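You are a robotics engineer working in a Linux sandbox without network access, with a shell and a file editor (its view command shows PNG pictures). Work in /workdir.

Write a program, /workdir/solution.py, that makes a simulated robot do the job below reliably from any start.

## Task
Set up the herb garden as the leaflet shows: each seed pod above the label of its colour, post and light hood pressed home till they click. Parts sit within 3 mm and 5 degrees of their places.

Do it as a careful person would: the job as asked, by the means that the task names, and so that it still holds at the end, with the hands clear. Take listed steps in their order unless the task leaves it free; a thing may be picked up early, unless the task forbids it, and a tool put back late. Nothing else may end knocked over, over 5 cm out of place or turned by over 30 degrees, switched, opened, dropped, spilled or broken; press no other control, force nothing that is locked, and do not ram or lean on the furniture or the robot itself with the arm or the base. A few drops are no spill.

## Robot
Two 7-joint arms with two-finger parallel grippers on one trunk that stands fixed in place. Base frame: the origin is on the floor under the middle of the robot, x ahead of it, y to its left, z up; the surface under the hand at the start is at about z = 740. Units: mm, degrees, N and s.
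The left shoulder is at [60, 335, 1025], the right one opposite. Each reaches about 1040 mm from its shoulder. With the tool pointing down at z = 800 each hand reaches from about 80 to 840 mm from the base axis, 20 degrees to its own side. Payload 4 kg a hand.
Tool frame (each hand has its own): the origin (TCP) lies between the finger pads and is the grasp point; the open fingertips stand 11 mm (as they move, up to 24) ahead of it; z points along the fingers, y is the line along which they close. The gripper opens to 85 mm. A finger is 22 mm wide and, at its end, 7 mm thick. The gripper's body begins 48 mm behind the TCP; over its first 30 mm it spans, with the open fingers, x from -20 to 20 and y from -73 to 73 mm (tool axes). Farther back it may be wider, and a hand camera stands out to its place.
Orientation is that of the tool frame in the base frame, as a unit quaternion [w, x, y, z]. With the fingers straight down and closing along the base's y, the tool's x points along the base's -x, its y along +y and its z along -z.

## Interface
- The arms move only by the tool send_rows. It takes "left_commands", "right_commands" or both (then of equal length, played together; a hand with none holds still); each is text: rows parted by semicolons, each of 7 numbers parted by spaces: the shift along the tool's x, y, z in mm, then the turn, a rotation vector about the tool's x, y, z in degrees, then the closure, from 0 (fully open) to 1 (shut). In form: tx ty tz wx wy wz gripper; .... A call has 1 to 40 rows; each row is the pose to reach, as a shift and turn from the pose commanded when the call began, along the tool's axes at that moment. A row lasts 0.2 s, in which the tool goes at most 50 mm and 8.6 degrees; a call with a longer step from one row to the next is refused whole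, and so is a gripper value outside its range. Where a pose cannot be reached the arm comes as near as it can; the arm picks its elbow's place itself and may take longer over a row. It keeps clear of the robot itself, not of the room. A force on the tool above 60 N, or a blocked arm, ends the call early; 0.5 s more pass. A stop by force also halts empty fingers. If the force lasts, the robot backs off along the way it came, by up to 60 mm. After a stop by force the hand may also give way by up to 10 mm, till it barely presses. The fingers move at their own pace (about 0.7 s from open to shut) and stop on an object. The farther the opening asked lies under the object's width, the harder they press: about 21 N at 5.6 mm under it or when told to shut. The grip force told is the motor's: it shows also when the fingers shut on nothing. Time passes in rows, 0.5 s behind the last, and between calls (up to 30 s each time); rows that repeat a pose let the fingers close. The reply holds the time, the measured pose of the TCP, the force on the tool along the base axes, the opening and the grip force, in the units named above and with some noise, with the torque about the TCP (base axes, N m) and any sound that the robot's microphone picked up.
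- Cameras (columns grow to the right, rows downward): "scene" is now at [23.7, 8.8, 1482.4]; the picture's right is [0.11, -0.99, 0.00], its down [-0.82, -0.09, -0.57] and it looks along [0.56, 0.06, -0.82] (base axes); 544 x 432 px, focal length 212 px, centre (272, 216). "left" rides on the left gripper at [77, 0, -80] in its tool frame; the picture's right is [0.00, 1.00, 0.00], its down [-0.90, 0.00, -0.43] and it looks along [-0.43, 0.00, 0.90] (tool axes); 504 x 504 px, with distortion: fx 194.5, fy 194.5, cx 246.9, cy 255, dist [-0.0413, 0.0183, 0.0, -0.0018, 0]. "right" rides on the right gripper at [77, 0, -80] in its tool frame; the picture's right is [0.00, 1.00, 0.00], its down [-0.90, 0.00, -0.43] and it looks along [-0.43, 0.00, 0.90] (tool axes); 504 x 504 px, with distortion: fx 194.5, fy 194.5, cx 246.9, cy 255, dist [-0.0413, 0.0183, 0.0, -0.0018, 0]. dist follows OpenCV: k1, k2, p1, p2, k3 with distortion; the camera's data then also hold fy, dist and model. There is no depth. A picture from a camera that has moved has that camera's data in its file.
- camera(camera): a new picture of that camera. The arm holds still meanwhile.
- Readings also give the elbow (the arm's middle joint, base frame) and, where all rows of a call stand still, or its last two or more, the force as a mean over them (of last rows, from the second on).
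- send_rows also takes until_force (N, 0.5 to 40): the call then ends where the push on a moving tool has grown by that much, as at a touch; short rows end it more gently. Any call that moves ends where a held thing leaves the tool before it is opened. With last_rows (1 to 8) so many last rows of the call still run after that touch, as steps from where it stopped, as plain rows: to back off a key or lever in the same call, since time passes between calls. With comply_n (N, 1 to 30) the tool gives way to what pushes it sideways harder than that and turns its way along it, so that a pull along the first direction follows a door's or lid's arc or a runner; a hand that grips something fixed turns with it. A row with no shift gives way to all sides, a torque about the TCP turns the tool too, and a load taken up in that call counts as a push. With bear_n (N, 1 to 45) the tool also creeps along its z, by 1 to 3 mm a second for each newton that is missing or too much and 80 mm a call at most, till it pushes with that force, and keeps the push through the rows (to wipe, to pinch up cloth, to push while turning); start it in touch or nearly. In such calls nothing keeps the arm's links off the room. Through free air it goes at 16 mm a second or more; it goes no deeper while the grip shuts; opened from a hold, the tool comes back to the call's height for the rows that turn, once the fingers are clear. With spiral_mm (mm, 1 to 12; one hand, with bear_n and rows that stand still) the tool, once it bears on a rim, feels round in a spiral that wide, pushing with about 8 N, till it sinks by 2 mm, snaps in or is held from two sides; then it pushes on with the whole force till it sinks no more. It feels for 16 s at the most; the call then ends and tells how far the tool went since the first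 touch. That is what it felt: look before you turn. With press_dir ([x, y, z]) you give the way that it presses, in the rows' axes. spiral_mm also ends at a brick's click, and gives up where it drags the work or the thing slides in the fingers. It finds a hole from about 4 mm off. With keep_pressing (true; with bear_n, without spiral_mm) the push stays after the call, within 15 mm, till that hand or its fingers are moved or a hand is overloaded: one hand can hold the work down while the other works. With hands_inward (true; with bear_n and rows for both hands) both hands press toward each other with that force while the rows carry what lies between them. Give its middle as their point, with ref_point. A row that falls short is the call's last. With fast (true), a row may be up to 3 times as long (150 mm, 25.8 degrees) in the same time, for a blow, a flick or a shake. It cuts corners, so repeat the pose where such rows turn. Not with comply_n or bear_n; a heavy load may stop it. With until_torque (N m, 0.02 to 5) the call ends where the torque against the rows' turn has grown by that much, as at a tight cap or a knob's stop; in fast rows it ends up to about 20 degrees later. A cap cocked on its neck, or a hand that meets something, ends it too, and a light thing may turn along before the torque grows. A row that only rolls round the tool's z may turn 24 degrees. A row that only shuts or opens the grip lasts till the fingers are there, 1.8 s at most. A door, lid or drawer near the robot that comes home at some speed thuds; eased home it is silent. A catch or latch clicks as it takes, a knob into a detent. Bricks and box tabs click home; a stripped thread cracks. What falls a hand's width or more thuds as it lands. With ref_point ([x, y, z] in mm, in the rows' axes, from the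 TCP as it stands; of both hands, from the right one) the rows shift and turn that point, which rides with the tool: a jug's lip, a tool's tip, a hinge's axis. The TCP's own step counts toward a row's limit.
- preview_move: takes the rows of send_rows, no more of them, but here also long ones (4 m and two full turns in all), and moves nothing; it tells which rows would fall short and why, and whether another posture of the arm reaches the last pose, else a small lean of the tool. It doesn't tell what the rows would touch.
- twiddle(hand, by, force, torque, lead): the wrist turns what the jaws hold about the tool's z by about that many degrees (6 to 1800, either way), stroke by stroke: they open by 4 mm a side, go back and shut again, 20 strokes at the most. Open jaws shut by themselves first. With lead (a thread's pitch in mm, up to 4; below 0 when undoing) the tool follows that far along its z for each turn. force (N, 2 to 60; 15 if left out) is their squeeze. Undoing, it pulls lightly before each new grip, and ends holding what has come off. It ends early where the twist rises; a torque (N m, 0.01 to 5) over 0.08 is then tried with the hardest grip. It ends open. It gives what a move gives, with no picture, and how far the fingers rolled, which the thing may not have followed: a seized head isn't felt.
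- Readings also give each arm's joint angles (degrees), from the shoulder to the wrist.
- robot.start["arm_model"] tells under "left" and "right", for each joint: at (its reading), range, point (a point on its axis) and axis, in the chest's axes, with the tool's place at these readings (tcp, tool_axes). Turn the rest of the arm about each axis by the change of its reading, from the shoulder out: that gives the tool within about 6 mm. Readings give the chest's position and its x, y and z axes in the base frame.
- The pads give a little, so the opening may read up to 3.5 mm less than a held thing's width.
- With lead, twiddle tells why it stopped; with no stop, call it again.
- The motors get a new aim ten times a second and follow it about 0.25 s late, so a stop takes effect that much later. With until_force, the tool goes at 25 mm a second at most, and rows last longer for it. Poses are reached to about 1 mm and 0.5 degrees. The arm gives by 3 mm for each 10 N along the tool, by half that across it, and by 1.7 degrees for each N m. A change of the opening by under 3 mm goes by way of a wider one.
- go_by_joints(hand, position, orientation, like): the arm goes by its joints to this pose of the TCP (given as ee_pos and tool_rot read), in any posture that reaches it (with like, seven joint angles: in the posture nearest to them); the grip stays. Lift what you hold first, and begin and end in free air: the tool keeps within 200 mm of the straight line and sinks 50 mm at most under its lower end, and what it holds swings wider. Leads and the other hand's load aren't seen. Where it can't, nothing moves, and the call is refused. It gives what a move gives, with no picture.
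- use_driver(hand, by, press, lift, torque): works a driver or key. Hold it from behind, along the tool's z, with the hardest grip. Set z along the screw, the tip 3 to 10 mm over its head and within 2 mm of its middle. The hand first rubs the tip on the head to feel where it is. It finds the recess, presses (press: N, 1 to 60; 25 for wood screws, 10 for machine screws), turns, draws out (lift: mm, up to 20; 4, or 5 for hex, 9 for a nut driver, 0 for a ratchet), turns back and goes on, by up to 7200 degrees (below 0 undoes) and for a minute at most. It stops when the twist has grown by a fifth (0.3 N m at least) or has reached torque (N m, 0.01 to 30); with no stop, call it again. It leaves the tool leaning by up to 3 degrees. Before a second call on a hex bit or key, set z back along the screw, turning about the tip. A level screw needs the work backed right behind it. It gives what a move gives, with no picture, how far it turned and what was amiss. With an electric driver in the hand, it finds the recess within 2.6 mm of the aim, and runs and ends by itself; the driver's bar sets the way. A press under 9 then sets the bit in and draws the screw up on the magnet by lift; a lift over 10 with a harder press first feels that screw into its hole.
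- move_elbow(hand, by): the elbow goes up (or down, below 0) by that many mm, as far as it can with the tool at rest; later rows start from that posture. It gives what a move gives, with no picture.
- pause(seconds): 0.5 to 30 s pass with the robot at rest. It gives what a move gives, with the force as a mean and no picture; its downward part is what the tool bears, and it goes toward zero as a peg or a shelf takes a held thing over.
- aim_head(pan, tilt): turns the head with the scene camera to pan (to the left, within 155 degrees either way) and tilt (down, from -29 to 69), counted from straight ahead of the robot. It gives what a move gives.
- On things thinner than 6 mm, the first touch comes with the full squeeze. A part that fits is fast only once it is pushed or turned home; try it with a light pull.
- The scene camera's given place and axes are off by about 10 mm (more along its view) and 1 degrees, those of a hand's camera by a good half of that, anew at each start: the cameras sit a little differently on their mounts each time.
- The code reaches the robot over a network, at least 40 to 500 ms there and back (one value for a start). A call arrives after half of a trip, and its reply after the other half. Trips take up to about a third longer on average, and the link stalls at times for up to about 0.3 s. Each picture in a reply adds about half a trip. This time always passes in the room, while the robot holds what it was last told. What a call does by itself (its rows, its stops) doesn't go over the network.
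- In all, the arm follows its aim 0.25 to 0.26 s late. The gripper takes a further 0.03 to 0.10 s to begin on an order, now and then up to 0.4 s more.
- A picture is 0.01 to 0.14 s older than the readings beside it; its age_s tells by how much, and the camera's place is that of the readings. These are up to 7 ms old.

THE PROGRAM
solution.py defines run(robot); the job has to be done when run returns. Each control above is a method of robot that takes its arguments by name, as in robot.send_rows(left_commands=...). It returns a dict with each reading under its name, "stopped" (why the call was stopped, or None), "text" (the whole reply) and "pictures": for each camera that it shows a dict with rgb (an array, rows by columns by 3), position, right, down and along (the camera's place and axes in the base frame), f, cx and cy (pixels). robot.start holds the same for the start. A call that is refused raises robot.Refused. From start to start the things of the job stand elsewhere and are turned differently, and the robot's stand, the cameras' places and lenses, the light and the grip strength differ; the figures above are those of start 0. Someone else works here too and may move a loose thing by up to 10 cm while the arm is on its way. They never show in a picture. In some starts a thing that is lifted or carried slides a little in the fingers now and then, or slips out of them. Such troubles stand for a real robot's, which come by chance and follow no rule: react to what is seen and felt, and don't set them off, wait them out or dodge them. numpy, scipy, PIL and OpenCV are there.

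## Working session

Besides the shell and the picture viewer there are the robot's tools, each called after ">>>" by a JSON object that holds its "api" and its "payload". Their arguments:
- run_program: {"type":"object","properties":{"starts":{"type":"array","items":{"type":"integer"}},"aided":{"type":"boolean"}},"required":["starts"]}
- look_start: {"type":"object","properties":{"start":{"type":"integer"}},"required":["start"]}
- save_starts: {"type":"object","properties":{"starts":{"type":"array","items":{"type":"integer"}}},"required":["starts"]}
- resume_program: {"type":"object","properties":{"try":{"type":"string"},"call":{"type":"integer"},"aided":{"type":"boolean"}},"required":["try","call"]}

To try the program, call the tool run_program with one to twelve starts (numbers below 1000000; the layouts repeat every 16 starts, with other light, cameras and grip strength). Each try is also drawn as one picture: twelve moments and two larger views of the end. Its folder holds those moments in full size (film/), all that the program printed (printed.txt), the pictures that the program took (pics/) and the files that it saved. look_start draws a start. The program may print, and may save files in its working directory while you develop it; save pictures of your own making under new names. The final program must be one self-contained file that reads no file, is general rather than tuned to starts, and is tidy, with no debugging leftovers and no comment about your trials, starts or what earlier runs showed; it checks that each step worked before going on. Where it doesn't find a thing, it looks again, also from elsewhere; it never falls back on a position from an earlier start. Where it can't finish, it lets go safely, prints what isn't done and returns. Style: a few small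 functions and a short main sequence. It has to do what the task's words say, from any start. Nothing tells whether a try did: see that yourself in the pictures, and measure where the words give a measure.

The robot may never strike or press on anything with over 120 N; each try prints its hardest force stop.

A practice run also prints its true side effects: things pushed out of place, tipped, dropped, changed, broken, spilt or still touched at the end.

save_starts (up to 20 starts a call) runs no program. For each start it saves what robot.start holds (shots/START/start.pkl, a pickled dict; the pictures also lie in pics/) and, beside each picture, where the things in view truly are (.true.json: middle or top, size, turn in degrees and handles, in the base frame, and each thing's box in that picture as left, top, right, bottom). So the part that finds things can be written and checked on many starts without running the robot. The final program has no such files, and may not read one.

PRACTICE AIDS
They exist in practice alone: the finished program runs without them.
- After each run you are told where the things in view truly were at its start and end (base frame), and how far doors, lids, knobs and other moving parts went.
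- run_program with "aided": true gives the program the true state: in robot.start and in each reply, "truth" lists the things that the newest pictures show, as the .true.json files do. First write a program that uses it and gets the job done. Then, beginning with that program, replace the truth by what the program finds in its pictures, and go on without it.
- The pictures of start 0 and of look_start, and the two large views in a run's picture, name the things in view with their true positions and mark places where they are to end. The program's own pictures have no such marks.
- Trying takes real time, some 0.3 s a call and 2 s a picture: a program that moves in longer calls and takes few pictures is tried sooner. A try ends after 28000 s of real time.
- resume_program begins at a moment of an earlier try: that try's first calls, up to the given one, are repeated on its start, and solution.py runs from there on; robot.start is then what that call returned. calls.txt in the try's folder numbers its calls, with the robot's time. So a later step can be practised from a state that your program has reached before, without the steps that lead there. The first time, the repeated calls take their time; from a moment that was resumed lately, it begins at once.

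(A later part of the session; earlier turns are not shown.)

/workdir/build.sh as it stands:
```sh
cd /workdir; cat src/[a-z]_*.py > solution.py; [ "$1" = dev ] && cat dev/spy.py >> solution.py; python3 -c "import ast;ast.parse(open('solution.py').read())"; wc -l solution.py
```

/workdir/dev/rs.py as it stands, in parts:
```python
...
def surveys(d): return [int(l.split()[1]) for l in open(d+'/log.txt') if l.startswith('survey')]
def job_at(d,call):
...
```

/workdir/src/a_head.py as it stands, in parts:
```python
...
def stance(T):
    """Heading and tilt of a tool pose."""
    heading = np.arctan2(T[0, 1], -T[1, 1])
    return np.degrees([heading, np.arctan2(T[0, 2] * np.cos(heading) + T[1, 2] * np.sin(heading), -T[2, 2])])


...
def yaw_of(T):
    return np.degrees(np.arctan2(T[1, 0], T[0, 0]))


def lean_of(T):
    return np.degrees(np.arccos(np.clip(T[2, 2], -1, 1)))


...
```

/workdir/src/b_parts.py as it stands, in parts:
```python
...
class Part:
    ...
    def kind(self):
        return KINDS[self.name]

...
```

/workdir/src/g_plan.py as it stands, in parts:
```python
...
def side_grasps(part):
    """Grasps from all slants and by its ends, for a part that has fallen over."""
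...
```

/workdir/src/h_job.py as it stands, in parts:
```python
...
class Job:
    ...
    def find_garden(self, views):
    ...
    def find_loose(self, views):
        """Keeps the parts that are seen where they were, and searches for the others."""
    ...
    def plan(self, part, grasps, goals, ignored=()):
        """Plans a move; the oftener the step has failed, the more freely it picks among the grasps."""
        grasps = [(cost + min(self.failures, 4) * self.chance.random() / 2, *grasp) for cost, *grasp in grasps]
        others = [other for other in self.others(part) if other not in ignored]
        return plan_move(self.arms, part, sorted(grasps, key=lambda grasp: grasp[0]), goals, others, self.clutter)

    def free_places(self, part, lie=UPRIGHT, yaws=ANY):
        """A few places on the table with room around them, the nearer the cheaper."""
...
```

```bash
cd /workdir; cat src/h_job.py src/z_main.py
```

```text
# ---------------------------------------------------------------- the job

# Places to look from: x, y, heading and tilt of the hand.
LOOKOUTS = {"right": ((520, -40, 40, 10), (600, -130, -30, 15), (640, -270, -5, 20), (400, -300, -20, 5)),
            "left": ((520, 100, -50, 10), (700, 330, 5, 25), (560, 400, 70, 10), (380, 250, -10, 5))}
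NUDGES = [(0, 0), (0, 0)] + [(r * np.cos(a), r * np.sin(a)) for r in (1.0, 1.9) for a in 2.5 * np.arange(5) + r]
SMALL, LARGE = (*COLOURS, "pot", "dome"), ("deck", "hood")


class Job:
    def __init__(self, robot):
        self.robot, self.arms = robot, [Arm(robot, side) for side in LOOKOUTS]
        self.first_views = [View(arm, robot.start["pictures"][arm.side]) for arm in self.arms]
        self.garden = self.clutter = self.labels = self.stand = None
        self.loose, self.placed, self.homes = [], [], {}
        self.mistaken = []       # places where a close look did not show the part
        self.doubt = "nothing has been looked at"
        self.surveys, self.failures, self.chance = 0, 0, np.random.default_rng(0)

    # ---- what is where

    def steps(self):
        """Every part with its seat on the garden, in the leaflet's order."""
        rows = [zip(names, HOLES, [0] * 4) for names in (["pot"] * 4, self.labels or COLOURS, ["dome"] * 4)]
        return [("deck", 0, 0), *(step for row in rows for step in row), ("post", 0, SOCKET), ("hood", 0, 0)]

    def undone(self):
        return [step for step in self.steps() if step not in self.placed]

    def seated(self, step):
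        name, x, y = step
        return Part(name, self.garden @ pose(x, y, KINDS[name].seat))

    def built(self):
        return [Part("tank", self.garden), *map(self.seated, self.placed)]

    def others(self, part=None):
        return [other for other in (*self.built(), self.stand, *self.loose) if other is not part]

    def survey(self):
        """Looks over the table with both hands, from new angles each time, and finds all the parts."""
        views, self.first_views = self.first_views, []
        swerve = (0, -1, 1)[self.surveys % 3]
        self.surveys += 1
        for arm in self.arms:
            self.make_way(arm)
            arm.open(85)
            for x, y, heading, tilt in LOOKOUTS[arm.side]:
                arm.swing(tool((x - 15 * abs(swerve), y + 20 * swerve, TRAVEL), heading + 15 * swerve, tilt))
                views.append(arm.look())
        if self.clutter is None:
            self.calibrate(views)
        self.find_garden(views)
        self.find_loose(views)
        if self.clutter is None:
            if self.missing():
                raise Trouble(f"not to be seen: {', '.join(self.missing())}")
            self.homes = {part.name: part.T for part in self.loose}
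            self.stand = Part("stand", raised(self.homes["post"], -6))
            self.clutter = Clutter(views, pieces_above(self.others(), TABLE))
        if self.labels is None:
            self.labels = read_labels(views, self.garden) or self.look_at_labels(views)
        self.doubt = None

    def calibrate(self, views):
        """Takes the table's colour and corrects the cameras' places, on more and more of the parts."""
        for arm in self.arms:
            arm.wood = wood_colour([view for view in views if view.arm is arm])
        for names in (("deck", "tank"), ("deck", "tank", "hood"), ("deck", "tank", "hood", *COLOURS, "pot")):
            parts = []
            for name in names:
                count = 4 if name == "pot" else 1
                parts += self.best(candidates(views, name, count, parts), 0)[:count]
            fit(views, parts, STANDING, arms=self.arms, reaches=(8, 6, 4, 3, 2, 2))

    def look_at_labels(self, views):
        """Takes the camera round to the tank's front until the labels can be read."""
        def cost(option):
            arm, T = option
            eye = apply(inv(self.garden) @ T, [77, 0, -80])
            return approach_cost(arm, T, 73, TABLE, self.others(), self.clutter) + abs(eye[1] + 190) / 40

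        for u in (0, -70, 70):
            options = [(arm, tool(apply(self.garden, (u, y, 200)), heading, tilt)) for arm in self.arms
                       for y in (-50, -80, -110) for heading in ANY for tilt in (0, 15)]
            arm, T = min(options, key=cost)
            if cost((arm, T)) < np.inf:
                self.come_over(arm, T, 73)
                views.append(arm.look())
                if labels := read_labels(views, self.garden):
                    return labels
        raise Trouble("the labels can't be read")

    def best(self, found, least=0.18):
        """The likely ones of the parts found, best first and one for each place."""
        parts = []
        found = [(merit / 2 ** sum(np.linalg.norm(part.middle - place) < 12 for place in self.mistaken), part)
                 for merit, part in found]
        for merit, part in sorted(found, key=lambda entry: -entry[0]):
            known_other = self.clutter and np.median(self.clutter.room(part.body)) < 4
            if merit > least and not known_other and room([part.middle], parts)[0] > 4:
                parts.append(part)
        return parts

    def find_garden(self, views):
        name, level = ("deck", TABLE + KINDS["deck"].seat) if self.placed else ("tank", TABLE)
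        found = list(candidates(views, name, 1, [], level))
        if self.garden is not None:
            known = Part(name, raised(self.garden, level - TABLE))
            found.append((fit(views, [known], STANDING)[0], known))
        if not (likely := self.best(found)):
            raise Trouble("the tank is not to be seen")
        T = likely[0].T
        flip = 180 * (bool(self.placed) and T[:3, 0] @ self.garden[:3, 0] < 0)
        self.garden = pose(*T[:2, 3], TABLE, yaw_of(T) + flip)

    def resting_places(self, name):
        """The levels on which a loose part may rest, each with the ways it may lie there."""
        kind, places = KINDS[name], [(TABLE + 6 * (name == "post"), [UPRIGHT])]
        if self.clutter:         # work has begun, so it may have fallen
            places += [(TABLE, [UPRIGHT] * (name == "post") + list(kind.falls)), (TABLE + kind.seat, [UPRIGHT]),
                       (TABLE + (74 if self.placed else 70), [UPRIGHT, *kind.falls])]
        return places

    def find_loose(self, views):
        """Keeps the parts that are seen where they were, and searches for the others."""
        self.loose = [part for part in self.loose if self.clutter and fit(views, [part], play_of(part))[0] > 0.65]
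        for name in ("deck", "hood", "post", *SMALL):
            if count := self.missing()[name]:
                found = [(merit, part) for level, lies in self.resting_places(name)
                         for merit, part in candidates(views, name, count, self.built() + self.loose, level, lies)
                         if level < TABLE + 10 or any(other.bears(part.T) for other in self.built())]
                self.loose += self.best(found)[:count]

    def missing(self):
        return Counter(step[0] for step in self.undone()) - Counter(part.name for part in self.loose)

    def find_garden_again(self, view, held=()):
        """Measures the garden in a close picture."""
        tank, *placed = self.built()
        base = placed[0] if placed else tank
        hiding = [piece for part in (*placed[1:], *held) for piece in part.pieces]
        if fit([view], [base], (3, 3, 0.05, 1.5, 0.01, 0.01), hiding, reaches=(7, 4, 2, 2))[0] < 0.4:
            raise Trouble("the garden is not where it was")
        self.garden = pose(*base.T[:2, 3], TABLE, yaw_of(base.T))

    def shows_seated(self, arm, step):
        """Whether the part of this step is seen to sit in its place, from here or from a little higher."""
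        for height in (0, 25):
            if height:
                arm.go(raised(arm.aim, height))
            view = arm.look()
            if self.placed:
                self.find_garden_again(view, [self.seated(step)])
            part = self.seated(step)
            floor = TABLE + (68 if part.name in ("deck", "pot") else 90)
            support = fit([view], [part], (2, 2, 2, 1, 2, 2), floor=floor)[0]
            off = abs(part.middle - self.seated(step).middle)
            level = part.name != "deck" or off[2] < 1.7 and lean_of(part.T) < 2
            if support > (0.55 if part.kind.clicks else 0.68) and max(off) < 4 and level:
                return True
        return False

    # ---- planning

    def plan(self, part, grasps, goals, ignored=()):
        """Plans a move; the oftener the step has failed, the more freely it picks among the grasps."""
        grasps = [(cost + min(self.failures, 4) * self.chance.random() / 2, *grasp) for cost, *grasp in grasps]
        others = [other for other in self.others(part) if other not in ignored]
        return plan_move(self.arms, part, sorted(grasps, key=lambda grasp: grasp[0]), goals, others, self.clutter)

    def free_places(self, part, lie=UPRIGHT, yaws=ANY):
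        """A few places on the table with room around them, the nearer the cheaper."""
        if part.name in LARGE:
            return [(0, self.homes[part.name])]
        spots, places = grid(np.arange(440, 701, 20), np.arange(-320, 441, 20), [TABLE + 20]).reshape(-1, 3), []
        free = np.minimum(room(spots, self.others(part)), self.clutter.room(spots)) - abs(spots[:, 0] - 580) / 20
        while free.max() > 45 and len(places) < 6 * len(yaws):
            spot = spots[free.argmax()]
            free[np.linalg.norm(spots - spot, axis=1) < 110] = 0
            rest = pose(*spot[:2]) @ resting(part.name, lie, TABLE).T
            places += [(gap(rest, part.T) / 300, pose(*rest[:3, 3], yaw) @ lie) for yaw in yaws]
        return places

    def plan_aside(self, part):
        """A plan that stands the part on a free place, or at least turns it so that it can be stood up."""
        standing = self.free_places(part)
        if lean_of(part.T) < 60:
            return self.plan(part, top_grasps(part.kind), standing)
        plan = self.plan(part, side_grasps(part), standing)
        if plan and plan.cost < 6:
            return plan
        lying = []
        for cost, T in self.free_places(part, part.kind.falls[0], (-110, -80, 80, 110)):
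            turned = Part(part.name, T)
            if onward := self.plan(turned, side_grasps(turned), standing[::2], [part]):
                lying.append((cost + onward.cost + 2, T))
        return self.plan(part, side_grasps(part), standing + lying)

    def plan_seating(self, part, step):
        """A plan that takes the part straight to its seat, if it stands so that this can be done."""
        if lean_of(part.T) < 3 and (part.name in SMALL or part.foot < TABLE + 10):
            goals = [(0, self.seated(step).T @ pose(yaw=turn)) for turn in part.kind.turns]
            return self.plan(part, top_grasps(part.kind), goals)

    # ---- moving

    def make_way(self, arm=None):
        """Lifts both hands, and takes those aside that are not this one."""
        for other in self.arms:
            other.rise(self.clutter)
            aside = tool((330, 400 * other.sign, 1030), 0, 0)
            if other is not arm and gap(other.pose, aside) > 30:
                other.swing(aside)

    def come_over(self, arm, T, width=None):
        """Goes up, across and down to a hand's width above T, opening for a part of this width."""
        self.make_way(arm)
        *knee, top = arm.way_up(T, self.clutter)
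        arm.swing(top)
        if width:
            arm.closure = 1 - (width + 12) / 85
        arm.go(*(stop for stop in knee if stop[2, 3] > T[2, 3] + 50), raised(T, 50))

    def is_as_thought(self, part, view):
        """Tries the other ways a part may lie against a close picture, and keeps the best."""
        _, half_x, half_y, height = part.mark
        if half_x > half_y:
            return True
        lies = [UPRIGHT, *part.kind.falls] if self.surveys > 1 and part.name in SMALL else [UPRIGHT]
        x, y, _ = apply(part.T, [0, 0, height])
        support, rival = max((best_lie([view], resting(part.name, lie, part.foot), x, y, 0) for lie in lies),
                             key=lambda entry: entry[0])
        if support < max(fit([view], [part], play_of(part))[0] + 0.1, 0.55):
            return True
        part.T = rival.T
        return False

    def pick(self, part, plan):
        """Looks, goes round the part, looks again and grips it.

        Gives False where the first look shows that it needs another plan.
        """
        def shift(view, reaches=(7, 4, 2, 2)):
            before = Part(part.name, part.T)
            if fit([view], [part], play_of(part), reaches=reaches)[0] < 0.35:
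                self.mistaken.append(before.middle)
                self.loose.remove(part)
                raise Trouble(f"the {part.name} is not where it was")
            return gap(part.T, before.T)

        arm, part.T = plan.arm, plan.start
        self.come_over(arm, part.T @ plan.grasp, plan.width)
        view = arm.look()
        if not self.is_as_thought(part, view) or shift(view, (9, 5, 3, 2)) > 8:
            return False
        target = part.T @ plan.grasp
        if not arm.move(raised(target, 45), target, step=5, until_force=5) or shift(arm.look()) > 6:
            raise Trouble(f"the fingers did not get round the {part.name}")
        if not arm.grip(part, plan.width, 5.5):
            raise Trouble(f"the fingers did not close on the {part.name}")
        if part.kind.clicks:     # the pads have squared it and set it between them
            arm.hold = inv(plan.grasp @ untwist(twist(inv(arm.hold @ plan.grasp)) * [1, 0, 1, 0, 1, 0]))
        else:
            shift(arm.look())
            arm.hold = inv(arm.pose) @ part.T
        return True

    def carry(self, arm, T):
        """Takes the held part to T: close over everything, or high up where it has to be turned over."""
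        end, load = T @ inv(arm.hold), Part(arm.part.name, arm.hold).body
        level = arm.aim[2, :3] @ end[2, :3] > 0.94
        if way := level and low_way(arm, end, load, self.others(arm.part), self.clutter):
            arm.go(*way)
        else:
            self.come_over(arm, raised(end, -50))

    def set_down(self, arm, T):
        self.carry(arm, raised(T, 45))
        end = T @ inv(arm.hold)
        if arm.move(raised(end, 8), step=4, until_force=3):
            arm.move(raised(end, -25), step=1.3, until_force=3)
        arm.let_go()
        arm.part.T = T

    def unload(self):
        """Puts what a hand still holds back where it came from or, failing that, straight down."""
        for arm in self.arms:
            if arm.held_width and not arm.clicked:
                with suppress(Trouble):
                    self.set_down(arm, arm.part.T)
            if arm.held_width:
                arm.move(raised(arm.aim, TABLE - arm.aim[2, 3]), step=4, until_force=3)
                arm.let_go()

    def aim_at(self, arm, step, turn):
        """Measures the garden and the held part anew; gives the hand's pose with the part seated."""
        view = arm.look()
        held = held_part(arm, view)
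        if held.name not in LARGE:
            self.find_garden_again(view, [held])
        return self.seated(step).T @ pose(yaw=turn) @ inv(held.T) @ arm.pose

    def insert(self, arm, step, turn):
        """Eases the held part into its seat, trying a little aside where it catches."""
        kind = KINDS[step[0]]
        arm.go(raised(self.aim_at(arm, step, turn), kind.lead))
        force, pace, search = (15, 2.0, 1.7) if kind.clicks else (3, 1.3, 1.0)
        for nudge in search * np.array(NUDGES):
            seat = pose(*nudge) @ self.aim_at(arm, step, turn)
            arm.move(raised(seat, kind.lead - 3), raised(seat, -5 - 0.4 * force), step=pace, until_force=force)
            short = arm.pose[2, 3] - seat[2, 3]
            if short < -5 and arm.give < 0.5 and not arm.clicked:
                raise Trouble(f"there is nothing under the {step[0]}")
            if short < kind.slack or kind.clicks and arm.clicked:
                return seat
            arm.go(raised(arm.aim, arm.give + max(kind.lead - short, 3)))
        raise Trouble(f"the {step[0]} does not go in")

    def press_home(self, arm, seat):
        """Presses harder where no click has come yet."""
        if not arm.clicked:
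            arm.move(raised(arm.aim, (seat - arm.aim)[2, 3] - 10), step=2, until_force=20)
        if not arm.clicked and (arm.give < 2 or arm.pose[2, 3] - seat[2, 3] > 1.5):
            raise Trouble("it does not click home")
        arm.clicked = True

    # ---- the steps

    def fit_in(self, part, step, plan):
        """Takes a part to its seat and sees that it sits there."""
        arm = plan.arm
        if part.name in LARGE:   # in the hand it will hide the garden
            self.come_over(arm, plan.goal @ plan.grasp, plan.width)
            self.find_garden_again(arm.look())
        if not self.pick(part, plan):
            return
        self.carry(arm, raised(plan.goal, part.kind.lead + 25))
        seat = self.insert(arm, step, yaw_of(inv(self.garden) @ plan.goal))
        if part.kind.clicks:
            self.press_home(arm, seat)
        arm.let_go()
        if not (self.shows_seated(arm, step) or part.kind.clicks):
            raise Trouble(f"the {part.name} is not in its place")
        self.tick_off(step, [part])

    def tick_off(self, step, parts):
        self.loose = [part for part in self.loose if part not in parts]
        self.placed.append(step)
        self.failures = 0

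    def take_out(self, step, ignored):
        """Feels in a seat for a part that sits askew, and puts that on the table."""
        part = Part(step[0], raised(self.seated(step).T, 6))
        grasps = [(cost, grasp, width + 20) for cost, grasp, width in top_grasps(part.kind)]
        if plan := self.plan(part, grasps, self.free_places(part), ignored):
            part.T, target = plan.start, plan.start @ plan.grasp
            self.come_over(plan.arm, target, plan.width)
            plan.arm.move(target, step=4, until_force=3)
            if plan.arm.grip(part, plan.width - 20, 11):
                self.loose = [other for other in self.loose if other not in ignored]
                self.set_down(plan.arm, plan.goal)
                raise Trouble(f"the {part.name} sat askew")

    def look_in_seats(self):
        """Sees whether the part that is next has come to sit in one of its places, well or askew."""
        name, unclear = self.undone()[0][0], []
        for step in (step for step in self.undone() if step[0] == name):
            seated = self.seated(step)
            there = [part for part in self.loose
                     if part.name == name and gap(part.T, seated.T) < 15 and lean_of(part.T) < 60]
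            if not (there or self.missing()[name]):
                continue
            if plan := self.plan(seated, top_grasps(seated.kind), [(0, seated.T)], there):
                self.come_over(plan.arm, plan.start @ plan.grasp, plan.width)
                if self.shows_seated(plan.arm, step):
                    self.tick_off(step, there)
                else:
                    unclear.append((step, there))
        for step, there in sorted(unclear, key=lambda entry: not entry[1]):
            if name in SMALL and (there or self.missing()[name]):
                self.take_out(step, there)

    def advance(self):
        """Does the next step of the leaflet, or what has to come before it."""
        if self.doubt:
            self.unload()
            self.survey()
            return self.look_in_seats()
        step = self.undone()[0]
        parts = sorted((part for part in self.loose if part.name == step[0]), key=lambda part: gap(part.T, self.garden))
        if not parts:
            raise Trouble(f"the {step[0]} is not to be seen")
        for part in parts:
            if plan := self.plan_seating(part, step):
                return self.fit_in(part, step, plan)
        around = [other for other in self.loose if other.name in SMALL and 0 < gap(other.T, parts[0].T) < 130]
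        for part in parts + sorted(around, key=lambda other: gap(other.T, parts[0].T)):
            if plan := self.plan_aside(part):
                return self.pick(part, plan) and self.set_down(plan.arm, plan.goal)
        raise Trouble(f"the {step[0]} can't be gripped where it is")

    def withdraw(self):
        self.unload()
        self.make_way()

    def attempt(self, action):
        try:
            action()
        except (Trouble, self.robot.Refused) as trouble:
            self.doubt = trouble
            self.failures += 1


def run(robot):
    job, tries = Job(robot), Counter()
    while job.undone() and tries[len(job.placed)] < TRIES:
        tries[len(job.placed)] += 1
        job.attempt(job.advance)
    job.attempt(job.withdraw)
    if job.undone():
        print("Not done:", ", ".join(name for name, *_ in job.undone()))
        print("Because", job.doubt or "the tries for this step are used up")
```

```bash
cd /workdir; ls dev; cat dev/spy.py dev/drop.py dev/rs.py dev/sum.py dev/show.py dev/common.py; ls runs
```

```text
a.png
aided.py
b.png
base.py
common.py
drop.py
e1.py
e2.py
e3.py
e4.py
ed.py
exp1.py
explore007.py
fit.py
fixL0.npy
fixR0.npy
job1.pkl
job10.pkl
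job12.pkl
job15.pkl
job17.pkl
job19.pkl
job2.pkl
job23.pkl
job24.pkl
job3.pkl
job32.pkl
job34.pkl
job36.pkl
job37.pkl
job38.pkl
job4.pkl
job41.pkl
job42.pkl
job43.pkl
job8.pkl
lay.py
log.sh
log.txt
m0.png
m1.png
mont.py
o0.txt
o1.txt
rs.py
show.py
spy.py
src_ctx2
sum.py
sum.sh
sv.py
t1.py
t10.py
t11.py
t12.py
t13.py
t14.py
t15.py
t16.py
t17.py
t18.py
t19.py
t2.py
t20.py
t21.py
t22.py
t23.py
t24.py
t25.py
t26.py
t27.py
t28.py
t29.py
t3.py
t30.py
t31.py
t32.py
t33.py
t34.py
t35.py
t36.py
t4.py
t5.py
t6.py
t7.py
t8.py
t9.py
vis.py


import pickle, time, traceback
_log = open('log.txt', 'w')
def say(*a): print(*a, file=_log, flush=True)
class Spy:
    def __init__(s,robot): s.r=robot; s.start=robot.start; s.Refused=robot.Refused; s.f=open('spy.txt','w'); s.k=0; s.last=robot.start; s.truth=None; s.recent=[]
    def __getattr__(s,n):
        def f(**k):
            s.k+=1
            try: r=getattr(s.r,n)(**k)
            except s.Refused as e: print(s.k,n,'REFUSED',e,file=s.f,flush=True); raise
            if n=='camera':
                d=dict(r); d['readings']={a:b for a,b in s.last.items() if a not in('pictures','truth')}; d['where']=[x.name for x in traceback.extract_stack()][-5:-2]; s.truth=r.get('truth'); s.recent.append(s.truth)
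                pickle.dump(d,open(f'c{s.k:03d}.pkl','wb'))
            else:
                s.last=r; h=k.get('hand') or ('left' if 'left_commands' in k else 'right')
                print(s.k,n[:4],[x.name for x in traceback.extract_stack() if x.name not in('send','move','go','<genexpr>','f','g')][-1],r['t'],h,r[h+'_ee_pos'],'w',r[h+'_grip_width'],'F',r[h+'_ft_force'],np.round(r[h+'_joint angles']).astype(int).tolist(),(r['stopped'] or '')[:70],[l for l in r['text'].split('\n') if 'heard' in l] or '',file=s.f,flush=True)
            return r
        return f
HT={'tank':(18,70),'deck':(0,30),'pot':(0,39),'dome':(0,37),'post':(0,170),'hood':(31,24)}
def true_err(p):
    best=None
    for t in SPY.truth or []:
        w=t['name'].split(); n=w[0] if w[-1]=='pod' else w[-1]
        if n!=p.name or (n=='pot' and w[0]!='net'): continue
        c,h=HT.get(n,(0,47)); e=apply(p.T,[0,c,h/2])-t['centre']
        if best is None or np.linalg.norm(e)<np.linalg.norm(best[:3]): best=np.r_[e,wrap(2*(yaw_of(p.T)-t['yaw']))/2*(p.kind.turns!=ANY),lean_of(p.T)-t['tilt']]
    return '' if best is None else f'err {best.round(1)}'
_fit=fit
def fit(views,parts,play,*a,**k):
    T0=parts[0].T; u=_fit(views,parts,play,*a,**k); who=traceback.extract_stack()[-2].name
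    if who!='best_lie': say('   ',SPY.k,who,parts[0].name,u.round(2),'d',(parts[0].T-T0)[:3,3].round(1),round(yaw_of(inv(T0)@parts[0].T),1),true_err(parts[0]))
    return u
def hook(cls,name,after=None,before=None):
    old=getattr(cls,name)
    def g(*a,**k):
        if before: before(*a)
        try: r=old(*a,**k)
        except Trouble as e:
            if name=='advance': say('! TROUBLE',name,e,'call',SPY.k)
            raise
        if after: after(r,*a)
        return r
    setattr(cls,name,g)
hook(Job,'survey',lambda r,j:say('survey',SPY.k,j.labels,j.garden[:2,3].round(1),round(yaw_of(j.garden)),[(p.name,*p.middle.round().astype(int).tolist(),int(lean_of(p.T))) for p in j.loose],[a.camera_fix.round(1).tolist() for a in j.arms]))
hook(Job,'advance',before=lambda j:j.doubt or say('STEP',j.undone()[0],'call',SPY.k))
hook(Job,'plan_aside',lambda r,j,p:say('! aside',p.name,int(lean_of(p.T)),r and int(lean_of(r.goal)),'call',SPY.k))
hook(Job,'take_out',before=lambda j,s,i:say('! take_out',s,'call',SPY.k))
hook(Job,'pick',before=lambda j,p,q:say('  plan',round(q.cost,2),q.arm.side,p.T[:2,3].round(),stance(q.start@q.grasp).round(),stance(q.goal@q.grasp).round(),'w',q.width))
hook(Job,'insert',lambda r,j,arm,*a:say('  in',round(arm.pose[2,3]-r[2,3],1),'n',SPY.aims-1,'call',SPY.k),before=lambda *a:setattr(SPY,'aims',0))
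hook(Job,'aim_at',before=lambda *a:setattr(SPY,'aims',SPY.aims+1))
hook(Job,'press_home',lambda r,j,arm,s:say('  pressed',round(arm.pose[2,3]-s[2,3],1),arm.clicked))
TRIES=16
hook(Job,'aim_at',lambda r,j,arm,st,t:st[0] not in SMALL and say('   held',true_err(Part(st[0],arm.pose@arm.hold))))
_run=run
def run(robot):
    global SPY
    np.set_printoptions(suppress=True,linewidth=250); SPY=Spy(robot); t=time.process_time(); _run(SPY); say('END',SPY.k,SPY.last['t'],'cpu',round(time.process_time()-t))

DROP={'armed':False,'n':Counter()}
_send=Arm.send
def send(self,rows,**o):
    if DROP['armed'] and len(rows)>3:
        DROP['armed']=False; i=int(DROP['rng'].integers(0,len(rows)-2)); rows=rows[:i+4]
        w=self.held_width; self.held_width=None
        text=";".join(" ".join(f"{v:.3f}" for v in (*twist(inv(self.aim) @ T), 1.0 if k<i else 0.0)) for k,T in enumerate(rows))
        self.note(self.robot.send_rows(**{f"{self.side}_commands": text}),rows[-1]); self.closure=0.0
        raise Trouble(f'DROP at {rows[i][:3,3].round()}')
    return _send(self,rows,**o)
Arm.send=send
_carry=Job.carry
def carry(self,arm,T):
    part=arm.part
    if 'rng' not in DROP: DROP['rng']=np.random.default_rng(int(abs(self.garden[0,3]*1000)))
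    k=len(self.placed)
    if traceback.extract_stack()[-2].name=='fit_in' and DROP['n'][k]<PLAN(part.name)[0] and DROP['rng'].random()<PLAN(part.name)[1]:
        DROP['n'][k]+=1; DROP['armed']=True
    return _carry(self,arm,T)
Job.carry=carry
def truths():
    seen={}
    for r in SPY.recent[-8:]:
        for t in r or []: seen[t['name'],tuple(t['centre'])]=t
    return [(t['name'][-9:],t['centre'],t['yaw'],t['tilt']) for t in seen.values() if t['tilt']>2 and t['name'].split()[-1] in('pod','pot','dome','deck','post','hood')]
hook(Job,'find_loose',lambda r,j,v:j.clutter and say('! tilted',truths(),'found',[(p.name,p.middle.round().tolist(),int(lean_of(p.T))) for p in j.loose if lean_of(p.T)>2 or p.foot>750],'missing',dict(j.missing())))
"""offline re-survey: job_at(rundir, call) -> job, views, truth"""
from sv import *
import re
def calls(d): return sorted(int(f.split('/c')[-1][:-4]) for f in glob.glob(d+'/c[0-9]*.pkl'))
def surveys(d): return [int(l.split()[1]) for l in open(d+'/log.txt') if l.startswith('survey')]
def job_at(d,call):
    arms,get=load_run(d); C=[k for k in calls(d) if get(k)[1]['where'][-1]=='survey' and k<=call]
    cache=d+'/job0.pkl'; j=saved_job(32); j.arms=[arms['right'],arms['left']]; j.surveys=2
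    if not os.path.exists(cache):
        V=[get(k)[0] for k in C[:8]]; j.clutter=j.garden=None; j.loose=[]; j.find_garden(V); j.find_loose(V); j.homes={p.name:p.T for p in j.loose}
        j.stand=Part('stand',raised(j.homes['post'],-6)); c=Clutter(V,pieces_above(j.others(),TABLE)); pickle.dump(([(p.name,p.T) for p in j.loose],c.taken,np.float32(c.field)),open(cache,'wb'))
    j.clutter=Clutter.__new__(Clutter); H,j.clutter.taken,j.clutter.field=pickle.load(open(cache,'rb')); j.homes=dict(H); j.loose=[Part(*h) for h in H]; j.stand=Part('stand',raised(j.homes['post'],-6))
    L=open(d+'/log.txt').read().split('\n'); i=[n for n,l in enumerate(L) if l.startswith(f'survey {call} ')][0]
    m=re.search(r'\[ *(-?[\d.]+) +(-?[\d.]+) *\] (-?\d+)',L[i]); j.garden=pose(float(m[1]),float(m[2]),TABLE,float(m[3]))
    st=[eval(l[5:l.index(')')+1]) for l in L[:i] if l.startswith('STEP')]; j.placed=j.steps()[:j.steps().index(st[-1])] if st else []
    j.loose=[p for p in j.loose if any(s[0]==p.name for s in j.undone())]
    R=[get(k) for k in C[-8:]]; tr={}
    for v,r in R:
        for t in r.get('truth') or []: tr[t['name'],tuple(t['centre'])]=t
    return j,[v for v,r in R],list(tr.values())
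def short(t): w=t['name'].split(); return w[0] if w[-1]=='pod' else w[-1]
def centre(p): c,h=HT.get(p.name,(0,47)); return apply(p.T,[0,c,h/2])
if __name__=='__main__':
    d=glob.glob('/workdir/runs/'+sys.argv[1].replace('_','_start'))[0]; j,V,tr=job_at(d,int(sys.argv[2])); names=sys.argv[3:]
    j.find_garden(V); b=j.best
    def best(found,*a):
        found=list(found)
        if found and found[0][1].name in names:
            for m,p in sorted(found,key=lambda e:-e[0])[:5]: print('  ',p.name,round(m,2),centre(p),int(lean_of(p.T)))
        return b(found,*a)
    j.best=best; t=time.time(); j.find_loose(V); print(round(time.time()-t),[(short(t),t['centre'],t['yaw'],t['tilt']) for t in tr if short(t) in names])
import sys,re
for d in sys.argv[1:]:
    out=[]; last=None
    for l in open(d+'/log.txt'):
        l=l.strip().replace('.0,',',').replace('.0]',']')
        if l.startswith('STEP'):
            n=l.split("'")[1]; out.append('|'+n[:3]+('@'+l.split()[-1] if out and '!' in out[-1] else ''))
        elif l.startswith('in ') and not l.split()[3]=='1': out.append(f'in{l.split()[1]}x{l.split()[3]}')
        elif l.startswith('! tilted'):
            t=eval(l[9:l.index(' found')]); f=eval(l[l.index(' found')+7:l.index(' missing')]); m=l[l.index('missing')+8:]
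            s='!{'+' '.join(f"{a.split()[-1][:3]}{[int(v) for v in c]}{e}".replace(' ','') for a,c,_,e in t)+'>'+' '.join(f"{a[:3]}{[int(v) for v in c]}{e}".replace(' ','') for a,c,e in f)+(' MISS' if m!='{}' else '')+'}'
            out.append(s if s!=last else '!{=}'); last=s
        elif l.startswith('!'): out.append(re.sub(r'TROUBLE advance |the |call ','',l).replace('! ','!').replace('. ',' '))
        elif l.startswith('END'): out.append(l)
    s=' '.join(out); s=re.sub(r'(\|\w\w\w )+(?=\|)','.. ',s)
    print('==',d[-12:],s[:int(__import__('os').environ.get('N',1000))],'\n')
from common import *
import sys
ims=[]
for a in sys.argv[1:]:
    d,k=a.split(':'); d=glob.glob('/workdir/runs/'+d.replace('_','_start'))[0]
    r=pickle.load(open(f'{d}/c{int(k):03d}.pkl','rb')); im=list(r['pictures'].values())[0]['rgb']; im=np.clip(im*(130/np.median(im[:300])),0,255).astype(np.uint8).copy()
    cv2.putText(im,a,(5,495),0,.7,(255,255,0),2); ims.append(im)
sheet(ims,'a.png',min(3,len(ims)) if len(ims)!=4 else 2)
import pickle,glob,sys,json,time,os
for f in sorted(glob.glob('/workdir/src/[a-y]_*.py')): exec(compile(open(f).read(),f,'exec'))
class Rb: pass
def arms_for(start):
    rb=Rb(); rb.start=start; return {s:Arm(rb,s) for s in('left','right')}
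def view_of(r,arms):
    side,pic=list(r['pictures'].items())[0]; a=arms[side]
    if 'readings' in r: a.reading=r['readings']
    return View(a,pic)
def survey(s):
    L=pickle.load(open(f'/workdir/runs/010_start{s}/survey.pkl','rb')); arms=arms_for(pickle.load(open(f'/workdir/shots/{s}/start.pkl','rb')))
    tr={}
    for r in L:
        for t in r['truth']: tr[t['name'],tuple(t['centre'])]=t
    return arms,[view_of(r,arms) for r in L[:9]],list(tr.values())
def sheet(ims,f,cols):
    h=max(i.shape[0] for i in ims); w=max(i.shape[1] for i in ims); W=np.zeros((h*((len(ims)+cols-1)//cols),w*cols,3),np.uint8)
    for i,m in enumerate(ims):
        m=np.clip(m,0,255); W[i//cols*h:i//cols*h+m.shape[0],i%cols*w:i%cols*w+m.shape[1]]=m if m.ndim==3 else m[...,None]
    cv2.imwrite('/workdir/dev/'+f,W[...,::-1])
HT={'tank':(18,70),'deck':(0,30),'pot':(0,39),'dome':(0,37),'post':(0,170),'hood':(31,24)}
def truth_parts(tr):
    out=[]
    for t in tr:
        w=t['name'].split(); n=w[0] if w[-1]=='pod' else w[-1]
        if n not in KINDS or (n=='pot' and w[0]!='net'): continue
        c,h=HT.get(n,(0,47)); T=pose(*t['centre'],t['yaw'])@pose(0,-c,-h/2)
        if abs(T[2,3]-740)<1.1: T[2,3]=740
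        p=Part(n,T); p.raw=t; out.append(p)
    return out
def run_pics(d):
    s=int(d.split('start')[-1]); st=pickle.load(open(f'/workdir/shots/{s}/start.pkl','rb')); arms=arms_for(st)
    V=[View(a,st['pictures'][k]) for k,a in arms.items()]; F=sorted(glob.glob(d+'/p[0-9]*.pkl')); tr={}
    for f in F[:7]:
        r=pickle.load(open(f,'rb')); V.append(view_of(r,arms))
        for t in r['truth']: tr[t['name'],tuple(t['centre'])]=t
    return arms,V,list(tr.values()),F[7:]
def all_surveys():
    for s in (1,2,3,4,8,10,12,15): yield (s,*survey(s))
    for d in sorted(glob.glob('/workdir/runs/01[12]_*')): yield (int(d.split('start')[-1]),*run_pics(d)[:3])
def set_wood(arms,V):
    for a in arms.values(): a.wood=wood_colour([v for v in V if v.arm is a])
def overlay(v,parts,size=300,hiding=(),gain=1.4):
    Q=[];O=[]
    for p in parts:
        for o in p.kind.outlines:
            P,g,off=find_edges(v,o,p.T,2,v.open&~v.cover(hiding,2)); Q.append(v.project(P)); O.append(off)
    q=np.vstack(Q); O=np.concatenate(O)
    if not len(q): return np.zeros((size,size,3))
    c=(q.min(0)+q.max(0))/2; h=(q.max(0)-q.min(0)).max()/2+10; k=size/2/h
    im=cv2.warpAffine(np.clip(v.rgb*gain*110/np.median(v.rgb[:300]),0,255).astype(np.uint8),np.array([[k,0,size/2-k*c[0]],[0,k,size/2-k*c[1]]]),(size,size),flags=cv2.INTER_CUBIC)
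    for a,o in zip((q-c)*k+size/2,O): cv2.circle(im,tuple(np.round(a).astype(int)),1,(0,255,255) if abs(o)<1 else (255,0,255),-1)
    return im
def load_run(d,upto=9):
    """arms (calibrated as in the run), function k->(view,reply)"""
    import re
    F=sorted(glob.glob(d+'/c[0-9]*.pkl'),key=lambda f:int(f.split('/c')[-1][:-4])); R=[pickle.load(open(f,'rb')) for f in F[:8]]
    arms=arms_for(R[0]['readings']); V=[view_of(r,arms) for r in R]; set_wood(arms,V)
    l=[l for l in open(d+'/log.txt') if l.startswith('survey')][0]; fx=eval(l[l.rindex('[['):])
    arms['right'].camera_fix,arms['left'].camera_fix=np.array(fx[0]),np.array(fx[1])
    def get(k):
        r=pickle.load(open(f'{d}/c{k:03d}.pkl','rb')); return view_of(r,arms),r
    return arms,get
def aided_pics(pat):
    for d in sorted(glob.glob('/workdir/runs/01[12]_*')):
        s=int(d.split('start')[-1]); arms=arms_for(pickle.load(open(f'/workdir/shots/{s}/start.pkl','rb')))
        for k,(f,w) in pickle.load(open(d+'/cal.pkl','rb')).items(): arms[k].camera_fix,arms[k].wood=f,w
        for f in sorted(glob.glob(f'{d}/p*_{pat}.pkl')):
            r=pickle.load(open(f,'rb')); yield s,view_of(r,arms),r
002_start1
003_start0
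004_start0
005_start0
006_start0
007_start0
010_start1
010_start10
010_start12
010_start15
010_start2
010_start3
010_start4
010_start8
011_start17
011_start19
011_start23
011_start24
012_start32
012_start34
012_start36
012_start37
012_start38
012_start41
012_start42
012_start43
013_start48
013_start50
013_start53
013_start60
014_start53
015_start60
016_start60
017_start64
017_start65
017_start66
017_start67
017_start70
017_start71
017_start73
017_start75
018_start68
018_start69
018_start72
018_start74
018_start76
018_start77
018_start78
018_start79
019_start80
019_start81
019_start82
019_start83
019_start84
019_start85
019_start86
019_start87
019_start88
019_start89
019_start90
019_start91
020_start100
020_start104
020_start106
020_start107
020_start92
020_start93
020_start94
020_start95
```

```bash
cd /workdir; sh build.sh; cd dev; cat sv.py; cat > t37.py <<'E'
from rs import *
for run,call in (('020_94',196),('020_95',221),('020_100',295)):
    d=glob.glob('/workdir/runs/'+run.replace('_','_start'))[0]
    S=[s for s in surveys(d) if s<=call]; j,V,tr=job_at(d,S[-1]); j.find_garden(V); j.find_loose(V)
    for p in j.loose:
        if lean_of(p.T)>100:
            print(run,p.name,p.middle,lean_of(p.T),p.foot)
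            st=j.free_places(p); print(' standing',len(st),[T[:2,3] for c,T in st[::24]])
            G=list(side_grasps(p)); print(' grasps',len(G),sorted({int(stance(p.T@g)[1].round()) for c,g,w in G}))
            ly=j.free_places(p,p.kind.falls[0],(-110,-80,80,110)); print(' lying',len(ly))
            for c,T in ly:
                t=Part(p.name,T); a=j.plan(t,side_grasps(t),st[::2],[p]); b=j.plan(p,side_grasps(p),[(0,T)])
                print('  ',T[:3,3],round(yaw_of(T)),a and round(a.cost,1),b and round(b.cost,1))
E
time python3 t37.py
```

```text
1240 solution.py
from common import *
np.set_printoptions(suppress=True,linewidth=220,precision=1)
LOOKOUTS.update(left=(),right=())
def job_for(arms,V):
    j=Job.__new__(Job); j.arms=[arms['right'],arms['left']]; j.garden=j.clutter=j.labels=j.stand=None; j.loose=[]; j.placed=[]; j.surveys=0; j.mistaken=[]
    j.first_views=list(V); j.make_way=lambda a:None
    def co(arm,T,w): j.note=(arm.side,T[:3,3].round(),stance(T).round(),apply(inv(j.garden)@T,[77,0,-80]).round()); raise Trouble('look')
    j.come_over=co; j.note=''
    for a in j.arms: a.open=lambda w:None
    try: j.survey()
    except Trouble as e:
        if str(e)!='look': raise
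    del j.make_way,j.come_over
    for a in j.arms: del a.open
    return j
if __name__=='__main__':
  for s,arms,V,tr in all_surveys():
    if s%2!=int(sys.argv[1]): continue
    t0=time.time(); j=job_for(arms,V)
    P=truth_parts(tr); err=sorted([(round(min(gap(p.T,q.T)+(abs(wrap(len(p.kind.turns)*yaw_of(inv(p.T)@q.T)))/3 if len(p.kind.turns)<3 else 0) for q in j.others() if q.name==p.name),1).item(),p.name) for p in P])[-3:]
    print(s,err,j.labels==COLOURS,j.note,round(time.time()-t0),flush=True)
    pickle.dump((j.garden,[(p.name,p.T) for p in j.loose],j.stand.T,j.clutter.taken,j.clutter.field,[(a.camera_fix,a.wood) for a in j.arms]),open(f'job{s}.pkl','wb'))
def saved_job(s):
    g,loose,stand,taken,field,cal=pickle.load(open(f'/workdir/dev/job{s}.pkl','rb'))
    arms=arms_for(pickle.load(open(f'/workdir/shots/{s}/start.pkl','rb')))
    j=Job.__new__(Job); j.arms=[arms['right'],arms['left']]; j.garden=g; j.labels=COLOURS; j.stand=Part('stand',stand); j.loose=[Part(*p) for p in loose]; j.placed=[]; j.mistaken=[]; j.failures=0; j.chance=np.random.default_rng(0); j.homes={p.name:p.T for p in j.loose}
    j.clutter=Clutter.__new__(Clutter); j.clutter.taken,j.clutter.field=taken,field
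    return j
020_94 pot [509.  386.2 758.5] 179.99998318260953 739.9967991211207
 standing 144 [array([560., 340.]), array([ 520., -200.]), array([440., 320.]), array([700., -60.]), array([ 440., -120.]), array([700., 400.])]
 grasps 44 [-30, -20, -10, 0, 10, 20, 30, 40, 50, 60, 70]
 lying 24
   [560.  340.  757.6] -110 None None
   [560.  340.  757.6] -80 None None
   [560.  340.  757.6] 80 1.3 None
   [560.  340.  757.6] 110 1.6 None
   [ 520.  -200.   757.6] -110 3.6 None
   [ 520.  -200.   757.6] -80 6.1 None
   [ 520.  -200.   757.6] 80 2.5 None
   [ 520.  -200.   757.6] 110 2.6 None
   [440.  320.  757.6] -110 2.6 None
   [440.  320.  757.6] -80 3.8 None
   [440.  320.  757.6] 80 1.8 None
   [440.  320.  757.6] 110 2.6 None
   [700.  -60.  757.6] -110 4.8 None
   [700.  -60.  757.6] -80 5.1 None
   [700.  -60.  757.6] 80 5.3 None
   [700.  -60.  757.6] 110 3.2 None
   [ 440.  -120.   757.6] -110 4.1 None
   [ 440.  -120.   757.6] -80 3.3 None
   [ 440.  -120.   757.6] 80 4.8 None
   [ 440.  -120.   757.6] 110 3.8 None
   [700.  400.  757.6] -110 2.5 None
   [700.  400.  757.6] -80 3.0 None
   [700.  400.  757.6] 80 3.9 None
   [700.  400.  757.6] 110 3.2 None
020_95 pot [539.    0.3 758.5] 179.99999608751764 739.9984000948358
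 standing 144 [array([500.,  60.]), array([ 560., -260.]), array([600., 300.]), array([440., 240.]), array([700., -20.]), array([700., 440.])]
 grasps 44 [-30, -20, -10, 0, 10, 20, 30, 40, 50, 60, 70]
 lying 24
   [500.   60.  757.6] -110 4.8 None
   [500.   60.  757.6] -80 5.0 None
   [500.   60.  757.6] 80 2.1 None
   [500.   60.  757.6] 110 3.1 None
   [ 560.  -260.   757.6] -110 None None
   [ 560.  -260.   757.6] -80 None None
   [ 560.  -260.   757.6] 80 None None
   [ 560.  -260.   757.6] 110 None None
   [600.  300.  757.6] -110 2.7 None
   [600.  300.  757.6] -80 3.8 None
   [600.  300.  757.6] 80 2.4 None
   [600.  300.  757.6] 110 2.4 None
   [440.  240.  757.6] -110 2.7 None
   [440.  240.  757.6] -80 1.8 None
   [440.  240.  757.6] 80 2.3 None
   [440.  240.  757.6] 110 3.0 None
   [700.  -20.  757.6] -110 9.9 None
   [700.  -20.  757.6] -80 5.4 None
   [700.  -20.  757.6] 80 5.8 None
   [700.  -20.  757.6] 110 1.8 None
   [700.  440.  757.6] -110 2.5 None
   [700.  440.  757.6] -80 2.8 None
   [700.  440.  757.6] 80 None None
   [700.  440.  757.6] 110 None None
020_100 dome [633.  -97.1 758.5] 179.9999668454288 739.9870076939487
 standing 144 [array([580., 220.]), array([ 560., -300.]), array([600., -40.]), array([500., 300.]), array([ 480., -220.]), array([700., 260.])]
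 grasps 46 [-30, -20, -10, 0, 10, 20, 30, 40, 50, 60, 70, 80]
 lying 24
   [580.  220.  761.4] -110 1.6 4.4
   [580.  220.  761.4] -80 1.6 3.4
   [580.  220.  761.4] 80 2.1 2.4
   [580.  220.  761.4] 110 2.5 2.6
   [ 560.  -300.   761.4] -110 None None
   [ 560.  -300.   761.4] -80 None None
   [ 560.  -300.   761.4] 80 1.9 None
   [ 560.  -300.   761.4] 110 1.7 None
   [600.  -40.  761.4] -110 3.7 None
   [600.  -40.  761.4] -80 2.9 4.3
   [600.  -40.  761.4] 80 2.5 5.2
   [600.  -40.  761.4] 110 2.0 5.3
   [500.  300.  761.4] -110 2.4 3.4
   [500.  300.  761.4] -80 1.8 3.3
   [500.  300.  761.4] 80 3.4 2.8
   [500.  300.  761.4] 110 3.2 2.4
   [ 480.  -220.   761.4] -110 2.8 None
   [ 480.  -220.   761.4] -80 2.8 8.7
   [ 480.  -220.   761.4] 80 None 4.2
   [ 480.  -220.   761.4] 110 None 5.1
   [700.  260.  761.4] -110 1.1 None
   [700.  260.  761.4] -80 5.4 4.2
   [700.  260.  761.4] 80 2.5 2.5
   [700.  260.  761.4] 110 1.7 2.4
020_100 dome [590.4  87.1 758.5] 179.9999669004389 739.9897339984846
 standing 144 [array([580., 120.]), array([580., 240.]), array([ 560., -300.]), array([500., 320.]), array([660.,  20.]), array([680., 180.])]
 grasps 46 [-30, -20, -10, 0, 10, 20, 30, 40, 50, 60, 70, 80]
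 lying 24
   [580.  120.  761.4] -110 1.4 None
   [580.  120.  761.4] -80 1.2 None
   [580.  120.  761.4] 80 1.3 None
   [580.  120.  761.4] 110 2.3 None
   [580.  240.  761.4] -110 1.2 None
   [580.  240.  761.4] -80 1.4 None
   [580.  240.  761.4] 80 1.5 None
   [580.  240.  761.4] 110 1.9 None
   [ 560.  -300.   761.4] -110 None None
   [ 560.  -300.   761.4] -80 None None
   [ 560.  -300.   761.4] 80 1.5 None
   [ 560.  -300.   761.4] 110 1.6 None
   [500.  320.  761.4] -110 1.5 None
   [500.  320.  761.4] -80 1.4 None
   [500.  320.  761.4] 80 2.1 None
   [500.  320.  761.4] 110 2.2 None
   [660.   20.  761.4] -110 2.0 None
   [660.   20.  761.4] -80 3.0 None
   [660.   20.  761.4] 80 0.8 None
   [660.   20.  761.4] 110 1.7 None
   [680.  180.  761.4] -110 0.8 None
   [680.  180.  761.4] -80 1.8 None
   [680.  180.  761.4] 80 1.0 None
   [680.  180.  761.4] 110 1.4 None
real	6m51.869s
user	7m10.707s
sys	0m1.348s
```

```bash
cd /workdir; cat dev/ed.py; N=2500 python3 dev/sum.py runs/020_start106; grep -n "call 30[0-9]\|call 2[89][0-9]" runs/020_start106/log.txt | head; 
```

```text
def sub(p,*pairs):
    p='/workdir/'+p; s=open(p).read()
    for a,b in pairs:
        assert s.count(a)==1,(p,a,s.count(a))
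        s=s.replace(a,b)
    open(p,'w').write(s)
== 020_start106 .. |pot !DROP at [509 253 806.] 66 !{>} |pot@87 .. |pot !DROP at [467   5 906.] 127 !{pot[480,-138,759]83>pot[483,-138,760]82} |pot@148 !aside pot 82 0 148 |pot@162 .. |yel !DROP at [800 361 817.] 237 !{>} |yel@258 |dom !DROP at [550 110 906.] 284 !{>dom[476,24,837]115} |dom@304 !dome does not go in 351 !{>dom[481,27,837]116} |dom@376 !dome does not go in 423 !{dom[585,-309,758]180>dom[586,-309,758]179 dom[503,-329,835]89} |dom@447 !dome does not go in 494 !{dom[585,-309,758]180>dom[586,-309,758]179 dom[484,-268,837]115} |dom@519 !dome does not go in 566 !{dom[585,-309,758]180>dom[585,-308,758]179 dom[598,-289,835]90} |dom@591 !dome does not go in 638 !{dom[585,-309,758]180>dom[585,-309,758]179 dom[487,-255,837]115} |dom@663 !dome does not go in 710 !{dom[587,-391,758]180 dom[588,-391,791]158> MISS} !take_out ('dome', -47, 0) 752 !take_out ('dome', 47, 0) 758 !take_out ('dome', 112, 0) 764 |dom@770 !dome does not go in 817 !{dom[587,-391,758]180 dom[588,-391,791]158>dom[474,-322,836]0 MISS} !take_out ('dome', -47, 0) 860 !take_out ('dome', 47, 0) 866 !take_out ('dome', 112, 0) 872 END 880 1581.2 cpu 148 

187:! TROUBLE advance DROP at [550. 110. 906.] call 284
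197:STEP ('dome', -112.0, 0) call 304
```

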